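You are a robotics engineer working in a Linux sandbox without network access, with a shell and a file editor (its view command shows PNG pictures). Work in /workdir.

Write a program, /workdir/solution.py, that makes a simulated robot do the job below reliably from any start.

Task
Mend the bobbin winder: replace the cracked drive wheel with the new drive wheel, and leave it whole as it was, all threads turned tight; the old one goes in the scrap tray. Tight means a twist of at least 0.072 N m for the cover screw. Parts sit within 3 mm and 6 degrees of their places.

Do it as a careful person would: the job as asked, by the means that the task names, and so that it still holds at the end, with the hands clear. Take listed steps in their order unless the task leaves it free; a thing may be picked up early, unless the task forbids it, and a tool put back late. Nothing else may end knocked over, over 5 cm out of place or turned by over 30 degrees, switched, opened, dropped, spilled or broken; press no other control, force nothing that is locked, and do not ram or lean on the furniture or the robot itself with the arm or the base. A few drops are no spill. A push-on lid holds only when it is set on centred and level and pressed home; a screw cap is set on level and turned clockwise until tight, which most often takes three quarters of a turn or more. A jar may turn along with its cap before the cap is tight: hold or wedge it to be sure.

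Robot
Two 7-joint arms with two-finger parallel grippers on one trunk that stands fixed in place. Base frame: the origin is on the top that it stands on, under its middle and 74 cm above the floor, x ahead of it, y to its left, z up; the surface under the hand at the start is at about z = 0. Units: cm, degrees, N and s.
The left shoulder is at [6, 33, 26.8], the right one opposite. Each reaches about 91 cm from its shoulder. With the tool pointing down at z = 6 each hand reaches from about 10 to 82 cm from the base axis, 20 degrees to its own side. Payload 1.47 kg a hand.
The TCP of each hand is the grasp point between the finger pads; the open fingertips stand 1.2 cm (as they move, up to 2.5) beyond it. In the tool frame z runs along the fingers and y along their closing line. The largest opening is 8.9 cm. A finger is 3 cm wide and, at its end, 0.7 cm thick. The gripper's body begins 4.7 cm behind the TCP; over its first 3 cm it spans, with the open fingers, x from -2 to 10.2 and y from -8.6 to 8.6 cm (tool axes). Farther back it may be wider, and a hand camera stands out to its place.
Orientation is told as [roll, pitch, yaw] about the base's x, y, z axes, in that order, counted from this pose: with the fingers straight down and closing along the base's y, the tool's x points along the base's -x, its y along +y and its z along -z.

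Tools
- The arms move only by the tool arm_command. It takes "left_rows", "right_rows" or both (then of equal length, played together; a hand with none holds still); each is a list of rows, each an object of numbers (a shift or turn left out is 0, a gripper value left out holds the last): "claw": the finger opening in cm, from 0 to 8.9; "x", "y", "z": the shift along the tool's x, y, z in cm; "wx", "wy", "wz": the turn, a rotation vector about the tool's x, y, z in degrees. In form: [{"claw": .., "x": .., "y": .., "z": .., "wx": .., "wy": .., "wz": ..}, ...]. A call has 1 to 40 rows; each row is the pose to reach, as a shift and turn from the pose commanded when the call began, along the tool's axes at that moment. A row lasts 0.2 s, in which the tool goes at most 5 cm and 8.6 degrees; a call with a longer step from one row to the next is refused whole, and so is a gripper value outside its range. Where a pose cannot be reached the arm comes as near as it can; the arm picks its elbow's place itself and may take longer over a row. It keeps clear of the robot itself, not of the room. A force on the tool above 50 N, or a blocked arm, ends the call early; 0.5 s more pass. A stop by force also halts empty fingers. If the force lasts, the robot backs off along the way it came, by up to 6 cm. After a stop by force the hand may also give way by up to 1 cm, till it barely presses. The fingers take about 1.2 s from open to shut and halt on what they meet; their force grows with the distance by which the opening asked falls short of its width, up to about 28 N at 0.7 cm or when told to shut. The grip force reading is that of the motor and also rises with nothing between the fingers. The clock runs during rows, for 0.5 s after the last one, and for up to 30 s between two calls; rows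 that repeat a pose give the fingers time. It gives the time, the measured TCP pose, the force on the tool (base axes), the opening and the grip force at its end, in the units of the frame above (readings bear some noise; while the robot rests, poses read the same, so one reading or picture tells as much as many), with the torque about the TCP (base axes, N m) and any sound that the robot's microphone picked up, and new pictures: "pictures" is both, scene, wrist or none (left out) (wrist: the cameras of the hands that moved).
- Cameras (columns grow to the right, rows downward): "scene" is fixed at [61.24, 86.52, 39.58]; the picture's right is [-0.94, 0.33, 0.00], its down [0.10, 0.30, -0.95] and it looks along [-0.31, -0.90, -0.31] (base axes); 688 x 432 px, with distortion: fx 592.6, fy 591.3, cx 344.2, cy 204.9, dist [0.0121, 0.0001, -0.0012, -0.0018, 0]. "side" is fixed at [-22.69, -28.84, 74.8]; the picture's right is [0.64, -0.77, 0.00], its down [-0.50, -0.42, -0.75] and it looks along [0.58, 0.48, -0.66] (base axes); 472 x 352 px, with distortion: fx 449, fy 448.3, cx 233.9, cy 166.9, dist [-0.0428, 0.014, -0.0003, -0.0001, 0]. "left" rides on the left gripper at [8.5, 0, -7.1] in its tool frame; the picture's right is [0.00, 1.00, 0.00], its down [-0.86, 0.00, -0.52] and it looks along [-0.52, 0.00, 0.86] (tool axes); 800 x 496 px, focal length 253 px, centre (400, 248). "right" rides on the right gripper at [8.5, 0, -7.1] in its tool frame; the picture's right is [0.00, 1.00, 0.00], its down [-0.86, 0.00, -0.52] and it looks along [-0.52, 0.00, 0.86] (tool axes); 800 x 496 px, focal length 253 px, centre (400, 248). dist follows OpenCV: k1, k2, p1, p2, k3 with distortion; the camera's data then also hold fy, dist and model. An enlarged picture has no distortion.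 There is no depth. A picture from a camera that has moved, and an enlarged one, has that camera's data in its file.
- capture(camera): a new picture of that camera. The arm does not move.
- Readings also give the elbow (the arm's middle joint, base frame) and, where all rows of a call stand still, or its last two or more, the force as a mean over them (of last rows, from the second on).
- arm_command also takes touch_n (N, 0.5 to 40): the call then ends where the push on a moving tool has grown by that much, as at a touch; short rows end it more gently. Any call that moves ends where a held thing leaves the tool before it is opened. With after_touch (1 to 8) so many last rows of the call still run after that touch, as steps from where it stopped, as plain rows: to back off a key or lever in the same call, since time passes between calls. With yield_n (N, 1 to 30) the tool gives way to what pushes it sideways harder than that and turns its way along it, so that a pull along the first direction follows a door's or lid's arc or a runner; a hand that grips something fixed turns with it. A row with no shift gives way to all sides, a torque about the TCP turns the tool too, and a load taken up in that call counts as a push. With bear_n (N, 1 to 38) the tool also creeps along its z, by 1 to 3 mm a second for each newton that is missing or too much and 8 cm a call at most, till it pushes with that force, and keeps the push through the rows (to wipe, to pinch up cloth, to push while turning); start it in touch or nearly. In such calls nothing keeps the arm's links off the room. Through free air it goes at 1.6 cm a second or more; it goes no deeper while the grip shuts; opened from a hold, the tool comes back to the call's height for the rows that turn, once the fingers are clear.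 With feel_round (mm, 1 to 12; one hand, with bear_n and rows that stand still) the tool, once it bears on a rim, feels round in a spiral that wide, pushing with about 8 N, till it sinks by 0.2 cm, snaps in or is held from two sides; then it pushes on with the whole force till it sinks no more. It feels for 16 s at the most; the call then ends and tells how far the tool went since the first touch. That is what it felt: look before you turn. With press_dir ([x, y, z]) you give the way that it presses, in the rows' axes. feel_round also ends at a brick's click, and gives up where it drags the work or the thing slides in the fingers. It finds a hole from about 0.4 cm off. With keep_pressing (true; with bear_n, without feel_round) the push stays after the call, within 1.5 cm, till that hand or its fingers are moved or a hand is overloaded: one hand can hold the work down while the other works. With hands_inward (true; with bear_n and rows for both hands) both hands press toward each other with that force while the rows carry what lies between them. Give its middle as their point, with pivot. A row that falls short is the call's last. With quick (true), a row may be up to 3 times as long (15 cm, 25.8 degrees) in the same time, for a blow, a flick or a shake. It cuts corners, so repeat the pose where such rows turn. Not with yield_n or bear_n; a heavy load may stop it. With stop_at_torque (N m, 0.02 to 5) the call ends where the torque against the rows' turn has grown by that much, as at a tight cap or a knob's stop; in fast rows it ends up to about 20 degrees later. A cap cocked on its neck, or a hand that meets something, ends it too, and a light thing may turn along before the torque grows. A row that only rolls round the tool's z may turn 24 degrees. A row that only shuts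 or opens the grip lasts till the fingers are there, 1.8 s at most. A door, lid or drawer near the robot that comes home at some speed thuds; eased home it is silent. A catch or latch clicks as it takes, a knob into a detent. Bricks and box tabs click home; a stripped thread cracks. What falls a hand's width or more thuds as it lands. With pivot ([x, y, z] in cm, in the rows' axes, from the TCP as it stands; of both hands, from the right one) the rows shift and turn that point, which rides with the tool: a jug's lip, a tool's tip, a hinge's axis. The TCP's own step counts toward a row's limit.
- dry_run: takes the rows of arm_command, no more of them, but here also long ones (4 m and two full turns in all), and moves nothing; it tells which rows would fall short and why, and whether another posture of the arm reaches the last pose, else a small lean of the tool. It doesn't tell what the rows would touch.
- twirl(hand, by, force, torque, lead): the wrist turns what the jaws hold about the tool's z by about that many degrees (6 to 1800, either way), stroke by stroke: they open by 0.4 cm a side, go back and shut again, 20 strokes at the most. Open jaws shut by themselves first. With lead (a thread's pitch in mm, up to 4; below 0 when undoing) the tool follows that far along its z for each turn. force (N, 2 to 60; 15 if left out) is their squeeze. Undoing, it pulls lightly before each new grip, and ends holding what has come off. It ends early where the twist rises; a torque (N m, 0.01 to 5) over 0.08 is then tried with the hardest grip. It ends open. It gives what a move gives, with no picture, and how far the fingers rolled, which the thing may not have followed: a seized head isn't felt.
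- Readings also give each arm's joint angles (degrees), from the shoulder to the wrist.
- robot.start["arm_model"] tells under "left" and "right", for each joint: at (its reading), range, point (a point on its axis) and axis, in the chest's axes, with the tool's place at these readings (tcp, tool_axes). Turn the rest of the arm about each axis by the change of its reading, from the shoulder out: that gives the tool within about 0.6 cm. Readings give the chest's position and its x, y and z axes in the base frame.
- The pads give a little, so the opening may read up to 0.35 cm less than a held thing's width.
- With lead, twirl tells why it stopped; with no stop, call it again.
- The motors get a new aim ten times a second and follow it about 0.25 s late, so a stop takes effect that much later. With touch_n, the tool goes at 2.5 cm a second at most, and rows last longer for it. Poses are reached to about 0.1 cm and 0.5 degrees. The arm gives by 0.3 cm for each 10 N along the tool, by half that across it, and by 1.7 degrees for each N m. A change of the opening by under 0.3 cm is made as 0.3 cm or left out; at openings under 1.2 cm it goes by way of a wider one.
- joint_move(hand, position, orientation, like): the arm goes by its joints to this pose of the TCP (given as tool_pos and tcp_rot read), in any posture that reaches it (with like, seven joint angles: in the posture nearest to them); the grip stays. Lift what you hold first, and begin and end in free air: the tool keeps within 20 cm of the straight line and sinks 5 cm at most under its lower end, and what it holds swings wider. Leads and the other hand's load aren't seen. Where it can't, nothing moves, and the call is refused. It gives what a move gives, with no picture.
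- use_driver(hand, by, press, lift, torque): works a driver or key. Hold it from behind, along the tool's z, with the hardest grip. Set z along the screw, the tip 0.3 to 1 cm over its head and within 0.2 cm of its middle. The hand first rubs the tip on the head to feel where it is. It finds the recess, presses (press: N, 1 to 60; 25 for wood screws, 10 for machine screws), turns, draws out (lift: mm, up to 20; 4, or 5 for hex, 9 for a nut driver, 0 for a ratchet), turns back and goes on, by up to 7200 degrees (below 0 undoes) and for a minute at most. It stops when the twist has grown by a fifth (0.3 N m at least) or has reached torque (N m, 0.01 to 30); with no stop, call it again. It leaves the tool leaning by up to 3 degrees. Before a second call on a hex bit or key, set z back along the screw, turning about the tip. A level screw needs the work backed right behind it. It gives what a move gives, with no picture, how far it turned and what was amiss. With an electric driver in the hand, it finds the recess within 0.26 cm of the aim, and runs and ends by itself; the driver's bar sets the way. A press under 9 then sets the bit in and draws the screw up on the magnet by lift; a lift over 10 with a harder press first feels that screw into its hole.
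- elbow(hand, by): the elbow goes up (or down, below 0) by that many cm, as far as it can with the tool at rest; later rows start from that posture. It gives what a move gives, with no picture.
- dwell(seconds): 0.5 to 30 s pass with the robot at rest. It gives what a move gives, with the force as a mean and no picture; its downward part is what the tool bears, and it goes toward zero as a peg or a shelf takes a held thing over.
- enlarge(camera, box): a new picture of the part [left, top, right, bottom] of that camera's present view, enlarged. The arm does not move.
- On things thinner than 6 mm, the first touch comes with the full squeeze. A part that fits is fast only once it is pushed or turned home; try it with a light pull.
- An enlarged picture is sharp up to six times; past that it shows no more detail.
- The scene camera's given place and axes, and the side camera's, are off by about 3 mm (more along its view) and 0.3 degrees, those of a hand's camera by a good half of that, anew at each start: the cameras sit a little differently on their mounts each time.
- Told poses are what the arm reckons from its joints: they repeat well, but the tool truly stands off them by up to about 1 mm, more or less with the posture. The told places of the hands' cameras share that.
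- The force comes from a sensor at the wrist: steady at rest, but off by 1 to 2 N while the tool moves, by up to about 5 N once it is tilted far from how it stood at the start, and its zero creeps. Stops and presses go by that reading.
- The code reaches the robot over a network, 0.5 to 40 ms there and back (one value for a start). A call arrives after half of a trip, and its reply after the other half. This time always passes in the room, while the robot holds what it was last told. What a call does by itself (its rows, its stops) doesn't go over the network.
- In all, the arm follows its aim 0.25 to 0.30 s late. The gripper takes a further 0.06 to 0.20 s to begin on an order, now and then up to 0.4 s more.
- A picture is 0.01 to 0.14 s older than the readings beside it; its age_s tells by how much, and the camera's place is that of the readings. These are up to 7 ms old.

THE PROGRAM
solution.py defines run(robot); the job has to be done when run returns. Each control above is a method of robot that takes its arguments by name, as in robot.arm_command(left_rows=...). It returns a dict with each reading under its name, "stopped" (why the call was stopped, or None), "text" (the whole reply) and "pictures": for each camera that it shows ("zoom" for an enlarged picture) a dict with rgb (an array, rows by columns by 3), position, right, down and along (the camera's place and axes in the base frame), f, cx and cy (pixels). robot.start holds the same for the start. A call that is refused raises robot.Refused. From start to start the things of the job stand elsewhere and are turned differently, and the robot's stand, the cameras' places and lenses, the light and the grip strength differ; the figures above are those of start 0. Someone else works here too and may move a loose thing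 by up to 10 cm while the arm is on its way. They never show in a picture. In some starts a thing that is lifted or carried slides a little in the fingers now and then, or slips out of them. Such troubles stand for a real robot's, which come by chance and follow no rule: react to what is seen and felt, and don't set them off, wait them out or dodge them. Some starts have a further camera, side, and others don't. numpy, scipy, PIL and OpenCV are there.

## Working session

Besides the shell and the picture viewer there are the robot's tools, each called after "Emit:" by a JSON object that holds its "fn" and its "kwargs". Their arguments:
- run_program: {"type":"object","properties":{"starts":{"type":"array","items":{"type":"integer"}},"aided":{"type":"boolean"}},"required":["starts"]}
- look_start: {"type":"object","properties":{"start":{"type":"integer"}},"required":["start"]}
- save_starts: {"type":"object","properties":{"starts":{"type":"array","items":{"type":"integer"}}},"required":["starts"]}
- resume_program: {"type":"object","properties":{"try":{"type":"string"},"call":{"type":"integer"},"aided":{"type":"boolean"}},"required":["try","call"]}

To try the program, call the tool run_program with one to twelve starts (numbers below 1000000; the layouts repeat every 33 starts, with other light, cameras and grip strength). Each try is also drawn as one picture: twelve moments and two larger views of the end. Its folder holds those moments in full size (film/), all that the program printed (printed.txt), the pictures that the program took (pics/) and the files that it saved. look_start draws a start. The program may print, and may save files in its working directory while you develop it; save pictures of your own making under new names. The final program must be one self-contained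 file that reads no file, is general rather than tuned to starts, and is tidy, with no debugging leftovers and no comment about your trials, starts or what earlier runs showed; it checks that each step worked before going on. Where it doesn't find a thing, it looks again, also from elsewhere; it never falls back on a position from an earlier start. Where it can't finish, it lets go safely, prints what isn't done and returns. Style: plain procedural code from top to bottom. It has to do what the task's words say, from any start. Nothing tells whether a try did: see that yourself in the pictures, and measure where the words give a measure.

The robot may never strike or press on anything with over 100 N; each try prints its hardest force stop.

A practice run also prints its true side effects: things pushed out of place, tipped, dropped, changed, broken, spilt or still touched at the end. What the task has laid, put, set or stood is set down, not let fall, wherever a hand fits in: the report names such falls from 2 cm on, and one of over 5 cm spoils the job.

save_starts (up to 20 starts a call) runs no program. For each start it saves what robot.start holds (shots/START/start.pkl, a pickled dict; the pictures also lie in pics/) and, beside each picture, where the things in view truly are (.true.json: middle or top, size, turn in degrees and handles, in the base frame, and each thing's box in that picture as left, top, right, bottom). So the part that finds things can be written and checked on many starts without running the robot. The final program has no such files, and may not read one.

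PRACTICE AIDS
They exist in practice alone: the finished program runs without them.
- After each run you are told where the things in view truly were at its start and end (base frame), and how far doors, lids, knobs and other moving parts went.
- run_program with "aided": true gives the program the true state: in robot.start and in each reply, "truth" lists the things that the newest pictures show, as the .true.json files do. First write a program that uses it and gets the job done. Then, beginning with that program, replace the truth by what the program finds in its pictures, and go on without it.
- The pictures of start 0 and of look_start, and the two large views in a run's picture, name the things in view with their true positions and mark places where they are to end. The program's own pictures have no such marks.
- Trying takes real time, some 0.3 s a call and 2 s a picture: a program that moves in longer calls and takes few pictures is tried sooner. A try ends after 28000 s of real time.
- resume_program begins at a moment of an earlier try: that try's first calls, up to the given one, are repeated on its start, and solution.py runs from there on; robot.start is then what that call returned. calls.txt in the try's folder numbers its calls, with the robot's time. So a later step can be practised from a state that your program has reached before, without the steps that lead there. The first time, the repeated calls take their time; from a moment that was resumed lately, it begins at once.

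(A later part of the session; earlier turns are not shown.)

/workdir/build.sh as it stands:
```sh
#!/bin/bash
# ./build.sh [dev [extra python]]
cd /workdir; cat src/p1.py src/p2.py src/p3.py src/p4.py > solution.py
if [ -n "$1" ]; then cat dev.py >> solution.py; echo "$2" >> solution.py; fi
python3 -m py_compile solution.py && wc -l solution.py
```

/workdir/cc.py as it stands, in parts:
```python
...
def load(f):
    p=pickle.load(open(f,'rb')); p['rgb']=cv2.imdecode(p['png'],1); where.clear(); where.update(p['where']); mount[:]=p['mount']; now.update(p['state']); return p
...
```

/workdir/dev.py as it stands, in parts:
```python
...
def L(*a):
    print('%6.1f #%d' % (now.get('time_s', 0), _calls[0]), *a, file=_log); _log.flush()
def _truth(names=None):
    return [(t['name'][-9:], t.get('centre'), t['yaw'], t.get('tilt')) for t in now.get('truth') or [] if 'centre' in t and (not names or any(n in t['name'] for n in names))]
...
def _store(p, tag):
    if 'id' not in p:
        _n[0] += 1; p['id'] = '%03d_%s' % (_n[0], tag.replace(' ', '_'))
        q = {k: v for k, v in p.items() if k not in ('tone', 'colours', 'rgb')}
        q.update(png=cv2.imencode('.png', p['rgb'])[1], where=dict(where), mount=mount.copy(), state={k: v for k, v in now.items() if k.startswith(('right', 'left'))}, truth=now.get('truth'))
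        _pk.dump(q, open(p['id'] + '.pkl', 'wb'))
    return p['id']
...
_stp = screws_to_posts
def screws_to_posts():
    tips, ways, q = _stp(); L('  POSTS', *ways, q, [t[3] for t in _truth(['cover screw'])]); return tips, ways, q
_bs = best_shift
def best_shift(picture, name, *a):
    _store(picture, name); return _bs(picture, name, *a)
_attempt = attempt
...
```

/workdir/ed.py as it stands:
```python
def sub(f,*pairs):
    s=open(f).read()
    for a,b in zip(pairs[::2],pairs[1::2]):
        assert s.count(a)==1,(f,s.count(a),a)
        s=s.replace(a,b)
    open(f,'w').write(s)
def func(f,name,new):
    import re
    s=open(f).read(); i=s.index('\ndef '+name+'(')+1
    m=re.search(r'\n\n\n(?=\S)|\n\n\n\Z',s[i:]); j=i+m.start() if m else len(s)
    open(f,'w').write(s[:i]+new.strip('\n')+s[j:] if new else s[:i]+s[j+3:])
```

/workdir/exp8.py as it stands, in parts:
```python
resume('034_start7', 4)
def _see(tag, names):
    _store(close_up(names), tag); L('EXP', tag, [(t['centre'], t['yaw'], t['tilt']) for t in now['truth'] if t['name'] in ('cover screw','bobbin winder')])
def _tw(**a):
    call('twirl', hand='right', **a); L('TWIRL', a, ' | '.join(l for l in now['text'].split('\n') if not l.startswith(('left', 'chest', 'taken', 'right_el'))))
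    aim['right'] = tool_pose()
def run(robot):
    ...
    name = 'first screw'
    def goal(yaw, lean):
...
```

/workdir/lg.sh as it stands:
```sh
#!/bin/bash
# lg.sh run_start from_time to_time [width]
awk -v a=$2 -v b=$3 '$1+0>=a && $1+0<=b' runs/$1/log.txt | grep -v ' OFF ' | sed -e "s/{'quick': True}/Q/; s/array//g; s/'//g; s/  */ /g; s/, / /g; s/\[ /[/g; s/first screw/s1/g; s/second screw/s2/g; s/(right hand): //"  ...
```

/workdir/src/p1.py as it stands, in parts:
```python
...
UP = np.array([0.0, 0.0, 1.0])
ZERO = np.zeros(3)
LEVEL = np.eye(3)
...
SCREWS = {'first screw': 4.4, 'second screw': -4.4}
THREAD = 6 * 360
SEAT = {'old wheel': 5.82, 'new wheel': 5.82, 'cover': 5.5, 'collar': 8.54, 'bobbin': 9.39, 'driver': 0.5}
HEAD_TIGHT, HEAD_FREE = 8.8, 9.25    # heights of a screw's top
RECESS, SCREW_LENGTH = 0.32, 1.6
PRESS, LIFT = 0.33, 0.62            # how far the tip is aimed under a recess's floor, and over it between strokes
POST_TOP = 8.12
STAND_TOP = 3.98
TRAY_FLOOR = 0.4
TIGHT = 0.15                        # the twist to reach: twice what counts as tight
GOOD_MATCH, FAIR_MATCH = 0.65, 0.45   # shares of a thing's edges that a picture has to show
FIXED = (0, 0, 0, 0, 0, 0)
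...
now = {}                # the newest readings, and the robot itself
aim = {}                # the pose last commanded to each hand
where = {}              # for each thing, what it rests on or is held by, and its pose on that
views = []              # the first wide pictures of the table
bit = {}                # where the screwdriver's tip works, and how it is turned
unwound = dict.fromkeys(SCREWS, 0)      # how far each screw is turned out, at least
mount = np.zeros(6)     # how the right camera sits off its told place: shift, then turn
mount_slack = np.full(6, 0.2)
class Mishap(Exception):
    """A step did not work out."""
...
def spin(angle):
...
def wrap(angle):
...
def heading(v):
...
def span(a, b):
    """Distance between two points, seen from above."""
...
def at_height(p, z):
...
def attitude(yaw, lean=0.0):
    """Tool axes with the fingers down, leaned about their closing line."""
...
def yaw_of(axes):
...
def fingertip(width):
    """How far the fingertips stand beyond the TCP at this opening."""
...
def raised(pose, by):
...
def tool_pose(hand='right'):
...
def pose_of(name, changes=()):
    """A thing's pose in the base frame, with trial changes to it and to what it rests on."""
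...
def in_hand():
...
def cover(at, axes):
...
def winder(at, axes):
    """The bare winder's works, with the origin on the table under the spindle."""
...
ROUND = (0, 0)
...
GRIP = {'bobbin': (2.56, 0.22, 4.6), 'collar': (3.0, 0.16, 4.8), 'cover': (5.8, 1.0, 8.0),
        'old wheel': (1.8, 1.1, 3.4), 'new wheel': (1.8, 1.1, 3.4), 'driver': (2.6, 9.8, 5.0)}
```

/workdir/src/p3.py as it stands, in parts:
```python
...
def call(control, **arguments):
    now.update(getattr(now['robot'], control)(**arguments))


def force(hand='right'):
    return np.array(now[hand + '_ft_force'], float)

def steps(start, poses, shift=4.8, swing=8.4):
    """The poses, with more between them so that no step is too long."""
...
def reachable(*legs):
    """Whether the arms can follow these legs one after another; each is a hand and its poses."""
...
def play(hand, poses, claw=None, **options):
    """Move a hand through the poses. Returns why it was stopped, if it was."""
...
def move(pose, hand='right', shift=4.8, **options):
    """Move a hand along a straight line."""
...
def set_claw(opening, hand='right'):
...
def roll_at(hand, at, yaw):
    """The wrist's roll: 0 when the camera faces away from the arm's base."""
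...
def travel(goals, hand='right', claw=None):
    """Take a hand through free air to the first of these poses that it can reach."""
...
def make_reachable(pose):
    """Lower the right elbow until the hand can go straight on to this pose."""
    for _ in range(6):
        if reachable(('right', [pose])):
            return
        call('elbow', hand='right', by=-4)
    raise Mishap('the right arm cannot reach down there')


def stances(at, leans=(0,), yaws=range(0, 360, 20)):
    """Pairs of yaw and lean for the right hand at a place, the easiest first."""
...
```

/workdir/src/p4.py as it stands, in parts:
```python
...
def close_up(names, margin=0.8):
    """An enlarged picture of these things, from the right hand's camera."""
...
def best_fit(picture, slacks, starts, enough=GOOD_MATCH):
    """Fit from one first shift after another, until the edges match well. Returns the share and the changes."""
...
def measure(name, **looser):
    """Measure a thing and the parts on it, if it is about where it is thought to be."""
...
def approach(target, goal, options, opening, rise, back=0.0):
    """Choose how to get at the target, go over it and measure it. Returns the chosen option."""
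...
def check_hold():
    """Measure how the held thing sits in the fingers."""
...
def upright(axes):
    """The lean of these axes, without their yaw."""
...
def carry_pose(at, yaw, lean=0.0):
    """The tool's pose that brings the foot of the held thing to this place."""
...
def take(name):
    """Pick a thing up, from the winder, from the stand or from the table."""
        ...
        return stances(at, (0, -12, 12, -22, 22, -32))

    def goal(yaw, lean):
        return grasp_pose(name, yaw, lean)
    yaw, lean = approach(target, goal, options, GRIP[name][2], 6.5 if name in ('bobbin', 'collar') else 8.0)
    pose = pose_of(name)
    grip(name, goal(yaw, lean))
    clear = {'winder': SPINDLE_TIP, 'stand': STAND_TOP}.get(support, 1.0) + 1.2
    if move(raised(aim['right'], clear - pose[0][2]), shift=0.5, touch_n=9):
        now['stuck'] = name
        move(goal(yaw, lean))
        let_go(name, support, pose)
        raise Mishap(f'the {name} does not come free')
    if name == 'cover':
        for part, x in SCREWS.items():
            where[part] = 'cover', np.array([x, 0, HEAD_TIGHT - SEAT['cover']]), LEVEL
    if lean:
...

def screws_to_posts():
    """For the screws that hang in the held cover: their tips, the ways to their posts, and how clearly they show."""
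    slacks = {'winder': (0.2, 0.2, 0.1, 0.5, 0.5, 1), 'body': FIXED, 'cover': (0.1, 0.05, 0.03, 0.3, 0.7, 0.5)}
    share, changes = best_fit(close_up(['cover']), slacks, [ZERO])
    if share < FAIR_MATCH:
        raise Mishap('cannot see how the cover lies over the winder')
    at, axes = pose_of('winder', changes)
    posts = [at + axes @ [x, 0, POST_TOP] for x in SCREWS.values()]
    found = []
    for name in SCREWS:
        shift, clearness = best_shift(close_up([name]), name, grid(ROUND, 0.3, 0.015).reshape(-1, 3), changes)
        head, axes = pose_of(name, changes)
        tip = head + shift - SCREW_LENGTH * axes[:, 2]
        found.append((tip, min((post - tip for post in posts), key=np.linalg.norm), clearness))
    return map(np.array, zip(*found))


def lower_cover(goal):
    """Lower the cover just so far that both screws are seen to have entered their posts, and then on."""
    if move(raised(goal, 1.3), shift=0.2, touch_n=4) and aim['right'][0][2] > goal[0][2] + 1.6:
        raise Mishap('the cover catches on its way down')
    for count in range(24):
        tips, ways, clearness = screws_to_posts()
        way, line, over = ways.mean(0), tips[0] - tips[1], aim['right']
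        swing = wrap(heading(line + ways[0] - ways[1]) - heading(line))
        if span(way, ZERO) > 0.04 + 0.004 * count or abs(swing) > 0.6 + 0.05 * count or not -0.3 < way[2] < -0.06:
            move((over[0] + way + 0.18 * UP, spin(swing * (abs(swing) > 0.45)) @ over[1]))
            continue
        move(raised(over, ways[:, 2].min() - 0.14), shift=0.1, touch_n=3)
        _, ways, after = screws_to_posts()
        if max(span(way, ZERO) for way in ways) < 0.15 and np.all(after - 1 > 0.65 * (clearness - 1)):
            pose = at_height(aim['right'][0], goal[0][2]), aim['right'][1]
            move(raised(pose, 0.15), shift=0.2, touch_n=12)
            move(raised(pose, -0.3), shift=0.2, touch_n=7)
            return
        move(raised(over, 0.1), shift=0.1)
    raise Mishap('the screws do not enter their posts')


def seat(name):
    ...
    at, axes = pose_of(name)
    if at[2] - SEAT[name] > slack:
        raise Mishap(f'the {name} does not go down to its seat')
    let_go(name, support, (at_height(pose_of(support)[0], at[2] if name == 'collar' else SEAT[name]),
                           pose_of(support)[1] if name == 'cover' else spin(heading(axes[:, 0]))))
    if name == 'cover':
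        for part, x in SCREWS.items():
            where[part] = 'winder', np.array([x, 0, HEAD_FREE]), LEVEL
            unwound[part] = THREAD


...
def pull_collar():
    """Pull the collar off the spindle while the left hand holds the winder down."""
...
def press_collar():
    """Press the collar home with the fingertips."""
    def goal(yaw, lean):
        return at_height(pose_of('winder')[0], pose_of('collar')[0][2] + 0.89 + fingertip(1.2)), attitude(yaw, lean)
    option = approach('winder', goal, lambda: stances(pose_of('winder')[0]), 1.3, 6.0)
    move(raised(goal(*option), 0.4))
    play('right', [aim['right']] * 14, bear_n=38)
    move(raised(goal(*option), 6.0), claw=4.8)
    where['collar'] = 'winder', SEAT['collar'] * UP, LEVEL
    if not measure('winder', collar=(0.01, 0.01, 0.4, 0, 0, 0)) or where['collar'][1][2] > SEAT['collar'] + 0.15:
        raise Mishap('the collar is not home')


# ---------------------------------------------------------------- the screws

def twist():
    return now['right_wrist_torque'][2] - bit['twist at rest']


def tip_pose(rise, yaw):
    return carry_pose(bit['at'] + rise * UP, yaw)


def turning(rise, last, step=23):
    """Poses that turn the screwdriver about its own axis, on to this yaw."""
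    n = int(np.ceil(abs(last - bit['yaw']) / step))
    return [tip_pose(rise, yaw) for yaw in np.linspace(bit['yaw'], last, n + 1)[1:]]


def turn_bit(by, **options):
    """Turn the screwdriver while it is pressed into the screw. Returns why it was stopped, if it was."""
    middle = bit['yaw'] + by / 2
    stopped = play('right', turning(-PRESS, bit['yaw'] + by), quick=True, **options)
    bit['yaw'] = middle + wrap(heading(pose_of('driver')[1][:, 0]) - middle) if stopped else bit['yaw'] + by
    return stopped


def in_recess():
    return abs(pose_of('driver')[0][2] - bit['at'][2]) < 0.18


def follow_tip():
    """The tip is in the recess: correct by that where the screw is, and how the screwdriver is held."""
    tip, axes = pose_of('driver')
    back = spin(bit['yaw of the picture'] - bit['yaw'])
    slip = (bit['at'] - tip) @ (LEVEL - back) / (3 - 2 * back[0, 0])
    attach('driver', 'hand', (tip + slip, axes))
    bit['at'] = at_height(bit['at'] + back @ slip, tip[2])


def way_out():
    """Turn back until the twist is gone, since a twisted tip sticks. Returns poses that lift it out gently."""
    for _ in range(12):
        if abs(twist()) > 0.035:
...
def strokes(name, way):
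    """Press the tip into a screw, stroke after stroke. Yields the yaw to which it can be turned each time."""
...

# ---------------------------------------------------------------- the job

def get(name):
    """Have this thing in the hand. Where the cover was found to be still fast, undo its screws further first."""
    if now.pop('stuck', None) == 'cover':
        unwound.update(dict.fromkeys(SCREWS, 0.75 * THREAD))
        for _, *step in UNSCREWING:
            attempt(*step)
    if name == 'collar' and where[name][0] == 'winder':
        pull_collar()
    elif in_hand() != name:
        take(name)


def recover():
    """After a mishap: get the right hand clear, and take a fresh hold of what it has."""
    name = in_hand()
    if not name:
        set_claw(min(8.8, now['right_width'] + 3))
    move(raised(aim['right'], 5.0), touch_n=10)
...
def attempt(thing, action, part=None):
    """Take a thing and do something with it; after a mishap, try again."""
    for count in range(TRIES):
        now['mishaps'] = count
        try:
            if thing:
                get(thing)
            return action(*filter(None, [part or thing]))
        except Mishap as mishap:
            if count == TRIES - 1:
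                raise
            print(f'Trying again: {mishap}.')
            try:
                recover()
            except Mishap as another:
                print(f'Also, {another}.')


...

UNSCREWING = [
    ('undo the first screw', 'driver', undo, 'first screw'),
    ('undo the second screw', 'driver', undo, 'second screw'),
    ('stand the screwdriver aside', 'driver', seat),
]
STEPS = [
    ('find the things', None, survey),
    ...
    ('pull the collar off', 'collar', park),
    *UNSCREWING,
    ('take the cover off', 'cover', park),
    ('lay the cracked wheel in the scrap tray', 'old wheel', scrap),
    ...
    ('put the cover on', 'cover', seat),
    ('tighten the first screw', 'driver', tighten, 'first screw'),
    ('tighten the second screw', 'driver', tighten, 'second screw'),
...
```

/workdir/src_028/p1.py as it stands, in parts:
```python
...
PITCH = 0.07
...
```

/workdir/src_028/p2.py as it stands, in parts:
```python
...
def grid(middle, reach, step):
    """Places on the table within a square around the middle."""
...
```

```bash
cd /workdir && python3 - <<'E'
import glob,pickle
for run in sorted(glob.glob('runs/03[24]_*')+glob.glob('runs/028_*')):
    ff=[]
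    for f in sorted(glob.glob(run+'/*_driver.pkl'))[:2]+sorted(glob.glob(run+'/*_collar.pkl'))[-2:-1]:
        p=pickle.load(open(f,'rb')); ff.append((p['state']['right_finger_force'],p['state']['right_width']))
    p=pickle.load(open(sorted(glob.glob(run+'/*.pkl'))[-1],'rb')); T=p['truth'] or []
    w=[t['yaw'] for t in T if t['name']=='bobbin winder']
    print(run[5:],ff,[round((t['yaw']-w[0]+180)%360-180) for t in T if t['name']=='cover screw'] if w else '')
E
cat > exp8b.py <<'E'
    move(raised(aim['right'], 0.08)); _see('at', [name])
    def roll(by, step=23):
        n = int(np.ceil(abs(by) / step)); a = aim['right']
        play('right', [(a[0], spin(by * (k + 1) / n) @ a[1]) for k in range(n)], quick=True)
    set_claw(0)
    for k in range(8): roll(3)
    roll(90); _see('undone', [name])
    roll(-90)
    for k in range(8): roll(-4)
    _see('tight', [name])
    for k in range(4): roll(-8)
    _see('tight', [name])
    roll(-90); _see('tight', [name])
    set_claw(1.5); _see('open', [name])
E
sed -n '1,/touch_n=2/p' exp8.py > exp8h.py; ./build.sh dev "$(cat exp8h.py exp8b.py)"
```

```text
028_start2 [(27.9, 2.6), (27.9, 2.52)] [-2, 54]
028_start5 [(28.0, 2.59), (28.4, 2.59), (27.5, 3.01)] [-4, -89]
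028_start50 [(27.8, 2.6), (28.2, 2.56), (28.0, 2.96)] [111, 98]
028_start8 [(27.8, 2.58), (27.6, 2.58), (28.3, 2.89)] [127, 100]
032_start10 [(27.8, 2.61), (27.9, 2.49), (28.0, 3.0)] [126, 100]
032_start13 [(27.6, 2.61), (28.3, 2.44)] [-13, -160]
032_start2 [(0.0, 4.99)] [0, 0]
032_start5 [(28.0, 2.59), (27.7, 2.59), (27.8, 2.92)] [108, 91]
034_start1 [(28.0, 2.58), (28.1, 2.52), (28.1, 2.86)] [93, -144]
034_start11 [(27.9, 2.61), (28.0, 2.61), (27.9, 2.97)] [-94, 0]
034_start12 [(27.8, 2.6), (27.8, 2.52), (27.7, 2.88)] [-93, 103]
034_start14 [(28.0, 2.55), (27.9, 2.55)] [168, -85]
034_start15 [(27.6, 2.56), (27.9, 2.56)] [0, 130]
034_start16 [(28.3, 2.6), (28.0, 2.6), (27.4, 3.0)] [-111, 120]
034_start18 [(27.9, 2.59), (27.7, 2.52)] [164, -166]
034_start3 [(28.4, 2.59), (27.8, 2.59), (27.9, 2.84)] [114, 84]
034_start4 [(27.2, 2.6), (28.5, 2.6)] [-16, -139]
034_start6 [(28.1, 2.6), (28.0, 2.52)] [100, 70]
034_start7 [(28.2, 2.59), (27.3, 2.59)] [9, 95]
034_start9 [(28.3, 2.6), (28.0, 2.6), (28.2, 2.99)] [76, 155]
1545 solution.py
```

Emit:
{"fn": "resume_program", "kwargs": {"try": "034_start7", "call": 80, "aided": true}}

```text
start 7: the program ran to its end; ended at 114 s after 38 calls; force stops 0; side effects: none; picture: runs/042_start7/film.png
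truly, at the start (base frame, cm): bobbin winder middle [34.6, -14.1, 5.5], turned -24.0 degrees; new drive wheel middle [26.5, -37.1, 1.1], turned -106.0 degrees; wheel cover middle [31.9, -12.9, 6.9], turned -24.0 degrees; bobbin middle [31.9, -12.9, 10.0], turned -24.0 degrees; cover screw middle [27.8, -11.1, 8.0], turned -24.0 degrees; cover screw middle [35.9, -14.7, 8.0], turned -24.0 degrees; bobbin collar middle [31.9, -12.9, 9.0], turned -24.0 degrees; scrap top [15.3, -1.0, 0.4], turned -49.0 degrees; leaflet middle [54.8, -2.1, 13.3], turned -44.0 degrees; cross screwdriver middle [52.8, -33.6, 7.8], turned -51.0 degrees; scrap tray middle [15.3, -1.0, 1.1], turned -49.0 degrees
truly, at the end (base frame, cm): bobbin winder middle [34.6, -14.2, 5.5], turned -24.0 degrees; new drive wheel middle [26.5, -37.1, 1.1], turned -106.0 degrees; wheel cover middle [31.9, -13.0, 6.9], turned -24.0 degrees; bobbin middle [34.0, -28.9, 0.6], turned -65.0 degrees; cover screw middle [27.8, -11.1, 8.0], turned -24.0 degrees; cover screw middle [35.9, -14.7, 8.0], turned -20.0 degrees; bobbin collar middle [27.9, 2.1, 0.5], turned 31.0 degrees; cracked drive wheel middle [31.9, -12.9, 6.9], turned -24.0 degrees; scrap top [15.3, -1.0, 0.4], turned -49.0 degrees; leaflet middle [54.8, -2.1, 13.3], turned -44.0 degrees; cross screwdriver middle [52.8, -33.6, 7.8], turned -51.0 degrees; scrap tray middle [15.3, -1.0, 1.1], turned -49.0 degrees
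```

```bash
cd /workdir && ./lg.sh 042_start7 89 999 700 | grep -v " fit \|measured"| sed -e 's/\[hardest.*//; s/right_//g; s/ el .*//' | cut -d' ' -f2,4-
```

```text
89.6 r 1 [35.96 -14.73 11.03] [-0.1 0.0 -139.7] F [-0.3 0.0 0.1] T 0.01 w 2.04
89.6 EXP at [([34.6 -14.2 5.5] -24.0 0) ([27.8 -11.1 8.0] -24.0 0) ([35.9 -14.7 8.0] -24.0 0)]
91.0 r 1 [35.95 -14.71 11.03] [-0.1 0.0 -140.2] F [-1.3 1.0 0.0] T 0.0 w 0.89
91.8 r 1 Q [35.95 -14.71 11.03] [-0.1 0.0 -136.9] F [-0.7 0.6 0.2] T 0.0 w 0.89
92.5 r 1 Q [35.94 -14.71 11.03] [-0.1 0.0 -134.1] F [-0.5 0.2 0.3] T -0.06 w 0.89
93.3 r 1 Q [35.94 -14.7 11.03] [-0.1 0.0 -131.1] F [0.0 -0.1 0.1] T -0.03 w 0.89
94.1 r 1 Q [35.94 -14.7 11.03] [-0.1 0.0 -128.3] F [-0.4 0.0 0.4] T -0.04 w 0.89
94.8 r 1 Q [35.94 -14.7 11.03] [-0.1 0.0 -125.0] F [-0.4 0.4 0.3] T -0.01 w 0.89
95.6 r 1 Q [35.94 -14.7 11.03] [-0.1 0.0 -122.1] F [-0.3 0.2 0.1] T -0.03 w 0.89
96.4 r 1 Q [35.93 -14.7 11.03] [-0.1 0.0 -119.2] F [-0.1 -0.7 0.6] T 0.01 w 0.89
97.1 r 1 Q [35.93 -14.69 11.03] [-0.1 0.0 -116.0] F [0.0 0.6 -0.1] T 0.0 w 0.89
98.5 r 4 Q [35.85 -14.7 11.03] [0.0 -0.1 -25.7] F [-3.5 0.3 1.4] T 0.01 w 0.89
98.5 EXP undone [([34.6 -14.2 5.5] -24.0 0) ([27.8 -11.1 8.0] -24.0 0) ([35.9 -14.7 8.0] 90.0 0)]
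99.9 r 4 Q [35.93 -14.71 10.99] [0.0 0.0 -116.0] F [-0.8 0.0 0.0] T -0.01 w 0.89
100.7 r 1 Q [35.94 -14.71 10.99] [0.0 0.0 -119.9] F [-0.2 0.0 0.6] T 0.03 w 0.89
101.4 r 1 Q [35.94 -14.71 10.99] [0.0 0.0 -124.0] F [-0.3 0.2 0.4] T 0.02 w 0.89
102.2 r 1 Q [35.94 -14.72 10.99] [-0.1 0.0 -127.9] F [-0.2 -0.3 0.4] T 0.06 w 0.89
103.0 r 1 Q [35.95 -14.71 10.99] [0.0 0.1 -131.9] F [-0.4 -0.3 0.5] T 0.04 w 0.89
103.7 r 1 Q [35.95 -14.71 10.99] [0.0 0.1 -136.1] F [0.0 -0.5 0.6] T 0.06 w 0.89
104.5 r 1 Q [35.96 -14.72 10.99] [0.0 0.1 -140.0] F [-0.4 -0.2 0.2] T 0.09 w 0.89
105.3 r 1 Q [35.96 -14.72 10.99] [0.0 0.1 -143.8] F [-0.4 -0.2 0.3] T 0.08 w 0.89
106.1 r 1 Q [35.97 -14.72 10.99] [0.0 0.1 -147.9] F [0.4 -0.3 0.1] T 0.11 w 0.89
106.1 EXP tight [([34.6 -14.2 5.5] -24.0 0) ([27.8 -11.1 8.0] -24.0 0) ([35.9 -14.7 8.0] -18.0 0)]
106.9 r 1 Q [35.97 -14.73 10.99] [0.0 0.1 -156.0] F [-0.1 -0.1 0.3] T 0.05 w 0.89
107.7 r 1 Q [35.98 -14.73 10.99] [0.0 0.1 -164.0] F [0.7 -0.4 0.0] T -0.01 w 0.89
108.5 r 1 Q [36.01 -14.73 11.0] [0.0 0.1 -171.9] F [0.9 -0.1 0.0] T 0.04 w 0.89
109.2 r 1 Q [35.98 -14.74 11.0] [0.0 0.2 179.9] F [2.4 -0.6 0.1] T 0.05 w 0.89
109.2 EXP tight [([34.6 -14.2 5.5] -24.0 0) ([27.8 -11.1 8.0] -24.0 0) ([35.9 -14.7 8.0] -19.0 0)]
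111.4 r 4 Q [35.91 -14.73 10.94] [0.1 -0.1 90.2] F [0.4 1.3 0.3] T -0.01 w 0.89
111.4 EXP tight [([34.6 -14.2 5.5] -24.0 0) ([27.8 -11.1 8.0] -24.0 0) ([35.9 -14.7 8.0] -20.0 0)]
113.8 r 1 [35.93 -14.73 10.96] [0.1 -0.1 90.2] F [-0.2 -0.3 0.3] T 0.01 w 1.48
113.8 EXP open [([34.6 -14.2 5.5] -24.0 0) ([27.8 -11.1 8.0] -24.0 0) ([35.9 -14.7 8.0] -20.0 0)]
```

```bash
cd /workdir
python3 sc.py 034_start16 95 160; python3 sc.py 034_start3 90 104; ./lg.sh 034_start3 103 104 250 | head -3; for s in 1 3 4 6 7 9 11 12 14 15 16 18; do python3 sc.py 034_start$s 0 300 | grep -A4 " ref" | grep -v "ref\|n1 \|--" | awk '{printf "%s %s %s | ", $3,$8,$9} END {print ""}' | cut -c1-150; done
```

```text
   hold 015_driver 0.95 [ 0.01 0.03 -0.01 0.45 0.07 0. ]
   ref [ 20.08 -20.19  10.11]
96 #100 n1 J9 e45 F0,0,0 T0.0 0,0 z10.11 
99 #104 n7 J44 e45 F-2,-2,10 T-0.01 8,-5 z8.73 
100 #105 n4 J-27 e44 F-3,1,6 T-0.03 -13,6 z8.49 
102 #106 n4 J-97 e38 F-2,-2,7 T-0.01 -6,-18 z8.5 
107 #107 n23 J112 e42 F-2,-1,12 T-0.01 17,-3 z8.79 
108 #108 n4 J42 e45 F-2,0,11 T-0.03 7,7 z8.8 
110 #109 n4 J-28 e44 F-2,0,12 T-0.03 5,12 z8.84 
111 #110 n4 J-98 e38 F-1,0,11 T0.0 12,9 z8.8 
116 #111 n23 J111 e42 F-2,0,12 T-0.01 13,-4 z8.8 
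117 #112 n4 J42 e45 F-2,1,11 T-0.03 9,8 z8.83 
119 #113 n4 J-28 e44 F-2,0,11 T-0.02 3,16 z8.83 
120 #114 n4 J-99 e38 F0,1,11 T-0.03 16,14 z8.83 
122 #115 n6 J-99 e39 F0,0,-1 T-0.01 9,-14 z9.15 
   hold 016_driver 0.92 [ 0.52 0.13 -0.09 -0.69 2.7 0. ]
123.6 #117 MISHAP <run_path>.Mishap: the screwdriver does not drive the first screw
123.6 #119 TRUE [20.3 -11.6 8.0] -92.0 0 [19.9 -20.3 8.1] 61.0 0
129.4 #126 MEAS [ 20.22 -15.85   0.01] -92.2 [9.03, 8.8] [20.3 -11.6 8.0] -92.0 0 [19.9 -20.3 8.1] 61.0 0
   hold 018_driver 0.88 [-0.03 -0.05 -0. 0.09 -0.05 -0. ]
   ref [ 20.05 -20.23  10.28]
132 #130 n1 J-7 e46 F0,0,0 T-0.01 0,0 z10.28 
134 #134 n7 J19 e46 F0,-2,5 T0.0 8,-14 z8.71 
137 #135 n8 J-121 e39 F-1,-2,5 T-0.03 -1,2 z8.63 
142 #136 n23 J87 e41 F-2,-1,12 T-0.02 8,4 z8.92 
143 #137 n4 J17 e46 F-2,0,12 T-0.02 11,11 z8.95 
145 #138 n4 J-52 e46 F-2,0,12 T-0.02 2,15 z8.94 
146 #139 n4 J-122 e39 F-1,0,11 T-0.02 15,23 z8.92 
151 #140 n23 J86 e41 F-3,-1,12 T-0.02 3,12 z8.94 
152 #141 n4 J16 e46 F-1,-3,12 T-0.01 18,-4 z8.92 
154 #142 n4 J-53 e45 F2,1,-1 T-0.01 8,11 z8.37 
155 #143 n4 J-123 e40 F-2,5,2 T-0.03 -11,31 z8.35 
157 #144 n6 J-123 e40 F0,0,-1 T-0.02 -1,-2 z9.23 
   hold 019_driver 0.74 [ 0.46 0.15 -0.16 -0.55 1.54 0. ]
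158.7 #146 MISHAP <run_path>.Mishap: the screwdriver does not drive the first screw
158.7 #148 TRUE [20.3 -11.6 8.0] -92.0 0 [19.9 -20.3 8.2] 71.0 0
   ref [ 51.76 -30.15   5.19]
95 #90 n10 J47 e56 F0,0,-1 T0.0 0,0 z5.19 
98.0 #94 MEAS [29.18 -9.12 -0.01] -47.1 [8.82, 8.8] [26.3 -5.8 8.0] -47.0 0 [32.2 -12.3 8.0] -47.0 0
   hold 015_driver 0.44 [-0.05 -0.01 0.1 -0.02 0.22 0. ]
   ref [ 32.2  -12.35  10.01]
101 #98 n1 J-9 e55 F0,0,0 T0.0 0,0 z10.01 
103 #101 n7 J33 e54 F-1,-3,27 T0.0 55,17 z9.73 
103.3 #101 MISHAP <run_path>.Mishap: the screwdriver caught on something
103.3 #103 TRUE [26.3 -5.8 8.0] -47.0 0 [32.2 -12.3 8.0] -47.0 0
 103.3 #101 r 7 Q [32.05 -12.14 22.62] [0.2 1.9 175.0] F [-1.4 -2.9 26.7] T 0.0 w 2.59 el 54 J7 33 (held ([32.75 -12.18 9.73])) 
 103.3 #101 MISHAP <run_path>.Mishap: the screwdriver caught on something
 103.3 #103 truth [(in winder [31.3 -11.2 5.5] -47.0 0) (ive wheel [28.4 -32.7 1.1] 72.0 0) (eel cover [29.3 -9.1 6.9] -47.0 0) (bobbin [23.2 6.9 0.6] -19.0 0) (ver screw [26.3 -5.8 8.0] -47.0 0) (ver screw [32.2 -12.3 8.0] -47.0 0) (in collar [37.3 
n8 0,0 z2.2 | n11 2,-4 z0.01 | STEP   | MEAS -55.1 [8.79, | n12 0,0 z2.21 | n11 6,3 z0.07 | STEP   | n10 2904,-3100 z5.2 | n7 13,-2 z8.59 | n8 8,4 z8.
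n9 0,0 z2.23 | n11 -4,-2 z-0.0 | STEP   | MEAS -47.1 [8.81, | n8 0,0 z2.18 | n11 -7,-3 z0.13 | STEP   | n10 1452,-102 z5.19 | n7 55,17 z9.73 | MISHAP 
n9 0,0 z2.25 | n11 -8,-3 z-0.03 | STEP   | MEAS ] 7.4 | n8 0,0 z2.23 | n11 2,6 z0.08 | STEP   | n10 2458,866 z5.21 | n7 5,7 z8.64 | n8 8,8 z8.58 | n23
n8 0,0 z2.14 | n11 9,-4 z-0.07 | STEP   | MEAS ] -6.5 | n12 0,0 z2.29 | n11 0,-2 z0.04 | STEP   | n10 1711,-2258 z5.2 | n7 13,0 z8.8 | n4 19,8 z8.57 |
n9 0,0 z2.24 | n11 5,4 z-0.03 | STEP   | MEAS -24.5 [8.87, | n13 0,0 z2.16 | n11 7,-2 z0.09 | STEP   | n10 2482,-3580 z5.22 | n7 16,0 z8.61 | n8 3,9 z
n10 0,0 z2.23 | n11 -4,0 z-0.04 | STEP   | MEAS -73.8 [8.79, | n6 0,0 z2.18 | n11 3,-5 z0.06 | STEP   | n10 1550,577 z5.23 | n7 4,1 z8.61 | n8 11,0 z8
n9 0,0 z2.23 | n11 3,6 z-0.01 | STEP   | MEAS ] -35.7 | n6 0,0 z2.27 | n11 -4,-2 z0.05 | STEP   | n10 2413,1672 z5.19 | n7 3,-1 z8.57 | n8 -2,1 z8.49 
n9 0,0 z2.16 | n11 14,5 z-0.11 | STEP   | MEAS ] -4.6 | n13 0,0 z2.22 | n11 1,7 z0.01 | STEP   | n10 2036,-2510 z5.23 | n7 5,5 z8.5 | n8 2,6 z8.53 | n
n8 0,0 z2.15 | n11 5,-12 z-0.05 | STEP   | MEAS [8.78, 8.81] | n4 0,0 z2.19 | n11 -4,-4 z0.03 | STEP   | n10 583,1039 z5.21 | n7 2,5 z8.69 | n4 -9,12 
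n10 0,0 z2.27 | n11 4,6 z-0.05 | STEP   | MEAS 10.9 [8.82, | n6 0,0 z2.21 | n11 1,1 z-0.07 | STEP   | n10 1636,629 z5.16 | n7 -7,-1 z8.62 | n8 -4,-14 
n9 0,0 z2.17 | n11 -8,8 z-0.01 | STEP   | MEAS -91.9 [8.6, | n14 0,0 z2.17 | n11 1,13 z0.04 | STEP   | n10 1831,-2180 z5.22 | n7 8,-5 z8.73 | n4 -13,6
n8 0,0 z2.23 | n11 -5,-17 z-0.03 | STEP   | MEAS -105.3 [8.85, | n4 0,0 z2.25 | n11 -2,7 z0.05 | STEP   | n10 -1226,23 z5.18 | n7 6,1 z8.59 | n8 -5,2 
```

```bash
cd /workdir && cp -r src src_034 && python3 - <<'E'
from ed import *
s=open('src/p4.py').read()
i=s.index('# ---------------------------------------------------------------- the screws'); j=s.index('# ---------------------------------------------------------------- the job')
new='''# ---------------------------------------------------------------- the screws

def turning(goal, first, last, rise=0.0):
    """Poses that turn the hand about a screw from one yaw to another, and rise by so much on the way."""
    shares = np.linspace(0, 1, int(abs(last - first) / 23) + 2)[1:]
    return [raised(goal(first + share * (last - first), 0), share * rise) for share in shares]


def roll(poses, claw=None):
    """Set the fingers, if an opening is given, and then turn the hand through these poses."""
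    if play('right', [aim['right']] * (claw is not None) + steps(aim['right'], poses, 6, 25), claw, quick=True):
        raise Mishap('the hand was stopped while it turned a screw')


def go_over(name, goal):
    """Bring the hand over a screw, with its wrist free to turn either way. Returns its yaw."""
    def options():
        at = pose_of(name)[0]
        return sorted(stances(at), key=lambda stance: abs(roll_at('right', at, stance[0])))
    yaw, _ = approach('winder', goal, options, GRIP[in_hand() or name][2], 3.5)
    call('elbow', hand='right', by=30)
    return yaw


def head_is_up(name):
    """Look whether a screw's head stands off the cover, and note that."""
    where[name] = 'winder', np.array([SCREWS[name], 0, (HEAD_TIGHT + HEAD_FREE) / 2]), LEVEL
    if not measure('winder', **{name: FIXED}):
        raise Mishap('the winder has moved')
    shifts = np.vstack([grid(ROUND, 0.04, 0.02).reshape(-1, 3) + z * UP for z in np.arange(-0.3, 0.31, 0.04)])
    is_up = best_shift(close_up([name]), name, shifts)[0][2] > 0
    where[name] = 'winder', np.array([SCREWS[name], 0, HEAD_FREE if is_up else HEAD_TIGHT]), LEVEL
    return is_up


def spin_screw(name, angle):
    """Turn a screw with the fingertips, stroke after stroke; angles above 0 undo it."""
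    width, _, opening = GRIP[name]
    way, shift = int(np.sign(angle)), np.zeros(3)

    def goal(yaw, _):
        return at_height(pose_of(name)[0], COVER_TOP + 0.08 + fingertip(width)) + shift, attitude(yaw)
    yaw = go_over(name, goal)
    move(raised(goal(yaw, 0), 1.2))
    move(raised(goal(yaw, 0), -0.45), shift=0.15, touch_n=3)
    shift[2] = aim['right'][0][2] + 0.1 - goal(yaw, 0)[0][2]
    if abs(shift[2]) > 0.3:
        raise Mishap(f'the fingers do not get down round the {name}')
    first, last = (yaw + side * next((by for by in (120, 90, 60, 30)
                                      if reachable(('right', turning(goal, yaw, yaw + side * (by + 10))))), 0)
                   for side in (-way, way))
    move(goal(yaw, 0))
    for _ in range(40):
        end = yaw + way * min(way * (last - yaw), way * angle)
        for poses, claw in (([], 0), (turning(goal, yaw, end, PITCH * (end - yaw) / 360), None)):
            roll(poses, claw)
            shift[:2] += (tool_pose()[0] - goal(yaw, 0)[0])[:2]
        if abs(now['right_width'] - width) > 0.2:
            raise Mishap(f'the fingers have lost the {name}')
        angle -= end + wrap(yaw_of(tool_pose()[1]) - end) - yaw
        if way * angle < 10:
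            break
        roll(turning(goal, end, first), opening)
        yaw = first
    set_claw(opening)
    move(raised(aim['right'], 3.5))
    if head_is_up(name) != (way > 0):
        raise Mishap(f'the {name} does not turn with the fingers')


def drive(name, angle):
    """Turn a screw with the screwdriver by this angle at most, or in till it is tight. Returns the last twist."""
    def goal(yaw, _):
        return carry_pose(pose_of(name)[0], yaw)

    def twist():
        return now['right_wrist_torque'][2] - twist_at_rest

    def turn_by(by):
        roll([raised(goal(heading(pose_of('driver')[1][:, 0]) + by, 0), -RECESS - PRESS)])
    yaw = go_over(name, goal)
    check_hold()
    travel([raised(goal(yaw - angle / 4, 0), 1.2)])
    twist_at_rest = now['right_wrist_torque'][2]
    move(raised(goal(yaw - angle / 4, 0), -RECESS - PRESS), shift=0.2, touch_n=4)
    if pose_of('driver')[0][2] > pose_of(name)[0][2] + 0.25:
        raise Mishap(f'the screwdriver does not get down to the {name}')
    turned = 0
    while turned < abs(angle) and twist() < TIGHT:
        by = 4 if twist() > 0.06 else 10
        turn_by(by * np.sign(angle))
        turned += by
    reached = twist()
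    for _ in range(10):
        if abs(twist()) > 0.035:    # a twisted tip sticks in the screw
            turn_by(3 * np.sign(twist()))
    if move(raised(aim['right'], 0.5), shift=0.15) or move(raised(aim['right'], 3.5), shift=0.3, touch_n=6):
        raise Mishap(f'the screwdriver sticks in the {name}')
    return reached


def undo(name):
    """Turn a screw out of its thread, and leave it standing in the cover."""
    is_up = where[name][1][2] > (HEAD_TIGHT + HEAD_FREE) / 2
    if now['mishaps'] and not is_up:
        get('driver')
        drive(name, 160)
    get(None)
    spin_screw(name, 360 if is_up else THREAD + 90)


def run_in(name):
    spin_screw(name, -THREAD - 90)


def tighten(name):
    if drive(name, -160) < TIGHT:
        raise Mishap(f'the {name} is not tight yet')


'''
open('src/p4.py','w').write(s[:i]+new+s[j:])
func('src/p4.py','get','''
def get(name):
    """Have this thing in the hand, or nothing. Where the cover was still fast, undo its screws further first."""
    if in_hand() not in (name, None):
        put_away()
    if now.pop('stuck', None) == 'cover':
        for part in SCREWS:
            attempt(None, undo, part)
    if name == 'collar' and where[name][0] == 'winder':
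        pull_collar()
    elif in_hand() != name:
        take(name)


def put_away():
    (seat if in_hand() == 'driver' else park)(in_hand())
''')
sub('src/p4.py',"""UNSCREWING = [
    ('undo the first screw', 'driver', undo, 'first screw'),
    ('undo the second screw', 'driver', undo, 'second screw'),
    ('stand the screwdriver aside', 'driver', seat),
]
""","","    *UNSCREWING,\n","""    ('undo the first screw', None, undo, 'first screw'),
    ('undo the second screw', None, undo, 'second screw'),
""","""    ('tighten the first""","""    ('run the first screw in', None, run_in, 'first screw'),
    ('run the second screw in', None, run_in, 'second screw'),
    ('tighten the first""","            unwound[part] = THREAD\n","",
"""            if thing:
                get(thing)
""","            get(thing)\n",
"""shift=0.5, touch_n=9)""","shift=0.5, touch_n=12)",
"""    move(raised(goal(*option), 0.4))
""","""    move(raised(goal(*option), 0.8))
    move(raised(goal(*option), -1.0), shift=0.2, touch_n=4)
""")
func('src/p4.py','screws_to_posts','''
def screws_to_posts():
    """Look at the held cover over the winder.

    Gives for each screw the way from its hole to its post, how far its head is off the hole, and how clearly it shows.
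    """
    slacks = {'winder': (0.2, 0.2, 0.1, 0.5, 0.5, 1), 'body': FIXED, 'cover': (0.1, 0.05, 0.03, 0.3, 0.7, 0.5)}
    share, changes = best_fit(close_up(['cover']), slacks, [ZERO])
    if share < FAIR_MATCH:
        raise Mishap('cannot see how the cover lies over the winder')
    at, axes = pose_of('winder', changes)
    posts = [at + axes @ [x, 0, POST_TOP] for x in SCREWS.values()]
    found = []
    for name in SCREWS:
        head, axes = pose_of(name, changes)
        way = min((post - head + SCREW_LENGTH * axes[:, 2] for post in posts), key=np.linalg.norm)
        found.append((way, *best_shift(close_up([name]), name, grid(ROUND, 0.36, 0.015).reshape(-1, 3), changes)))
    return map(np.array, zip(*found))


def screws_enter(clearness):
    """Creep down with the cover for as long as both screws are seen to stay upright. Returns whether they got in."""
    for _ in range(8):
        move(raised(aim['right'], -0.12), shift=0.04)
        ways, offs, after = screws_to_posts()
        if max(map(span, ways, offs)) > 0.2 or np.any(after - 1 < 0.6 * (clearness - 1)):
            return False
        if ways[:, 2].min() > 0.27:
            return True
    return False
''')
func('src/p4.py','lower_cover','''
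def lower_cover(goal):
    """Line up the cover's screws with their posts, let them enter, and set the cover down."""
    if move(raised(goal, 1.15), shift=0.2, touch_n=4) and aim['right'][0][2] > goal[0][2] + 1.6:
        raise Mishap('the cover catches on its way down')
    for count in range(20):
        ways, offs, clearness = screws_to_posts()
        way = (ways - 0.3 * offs).mean(0)
        line = pose_of('first screw')[0] - pose_of('second screw')[0]
        swing = wrap(heading(line + ways[0] - ways[1]) - heading(line))
        over = aim['right'][0] + way + 0.18 * UP, spin(swing * (abs(swing) > 0.3)) @ aim['right'][1]
        lined_up = span(way, ZERO) < 0.04 + 0.004 * count and abs(swing) < 0.5 + 0.04 * count and way[2] > -0.35
        if lined_up and screws_enter(clearness):
            pose = at_height(aim['right'][0], goal[0][2]), aim['right'][1]
            move(raised(pose, 0.25), shift=0.03)
            move(raised(pose, -0.3), shift=0.1, touch_n=7)
            return
        play('right', [raised(aim['right'], 0.4)] + [raised(over, z) for z in (0.5, 0.5, 0.3, 0.15, 0)])
    raise Mishap('the screws do not enter their posts')
''')
sub('src/p1.py',"THREAD = 6 * 360\n","THREAD, PITCH = 6 * 360, 0.07\n",
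"PRESS, LIFT = 0.33, 0.62            # how far the tip is aimed under a recess's floor, and over it between strokes\nPOST_TOP = 8.12\n","PRESS = 0.33                        # how far the screwdriver's tip is aimed under the floor of a recess\nPOST_TOP, COVER_TOP = 8.12, 8.4\n",
"""bit = {}                # where the screwdriver's tip works, and how it is turned
unwound = dict.fromkeys(SCREWS, 0)      # how far each screw is turned out, at least
""","","'driver': (2.6, 9.8, 5.0)}","'driver': (2.6, 9.8, 5.0),\n        'first screw': (0.88, -0.3, 2.0), 'second screw': (0.88, -0.3, 2.0)}")
sub('src/p3.py',"""    now.update(getattr(now['robot'], control)(**arguments))
""","""    try:
        now.update(getattr(now['robot'], control)(**arguments))
    except now['robot'].Refused as reason:
        raise Mishap(f'the robot refuses: {reason}') from None
""","""        call('elbow', hand='right', by=-4)
""","""        if now['right_elbow'][2] > 38:
            call('elbow', hand='right', by=-4)
""")
sub('dev.py',"tips, ways, q = _stp(); L('  POSTS', *ways, q, [t[3] for t in _truth(['cover screw'])]); return tips, ways, q","ways, offs, q = _stp(); L('  POSTS', *ways, *offs[:, :2], q, [t[3] for t in _truth(['cover screw'])]); return ways, offs, q",
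"_store(picture, name); return _bs(picture, name, *a)","_store(picture, name); r = _bs(picture, name, *a)\n    if np.ptp(a[0][:, 2]) > 0: L('  HEAD', name, r[0], round(r[1], 2), _truth(['cover screw']))\n    return r")
E
./build.sh dev "TRIES=4"
```

```text
1524 solution.py
```

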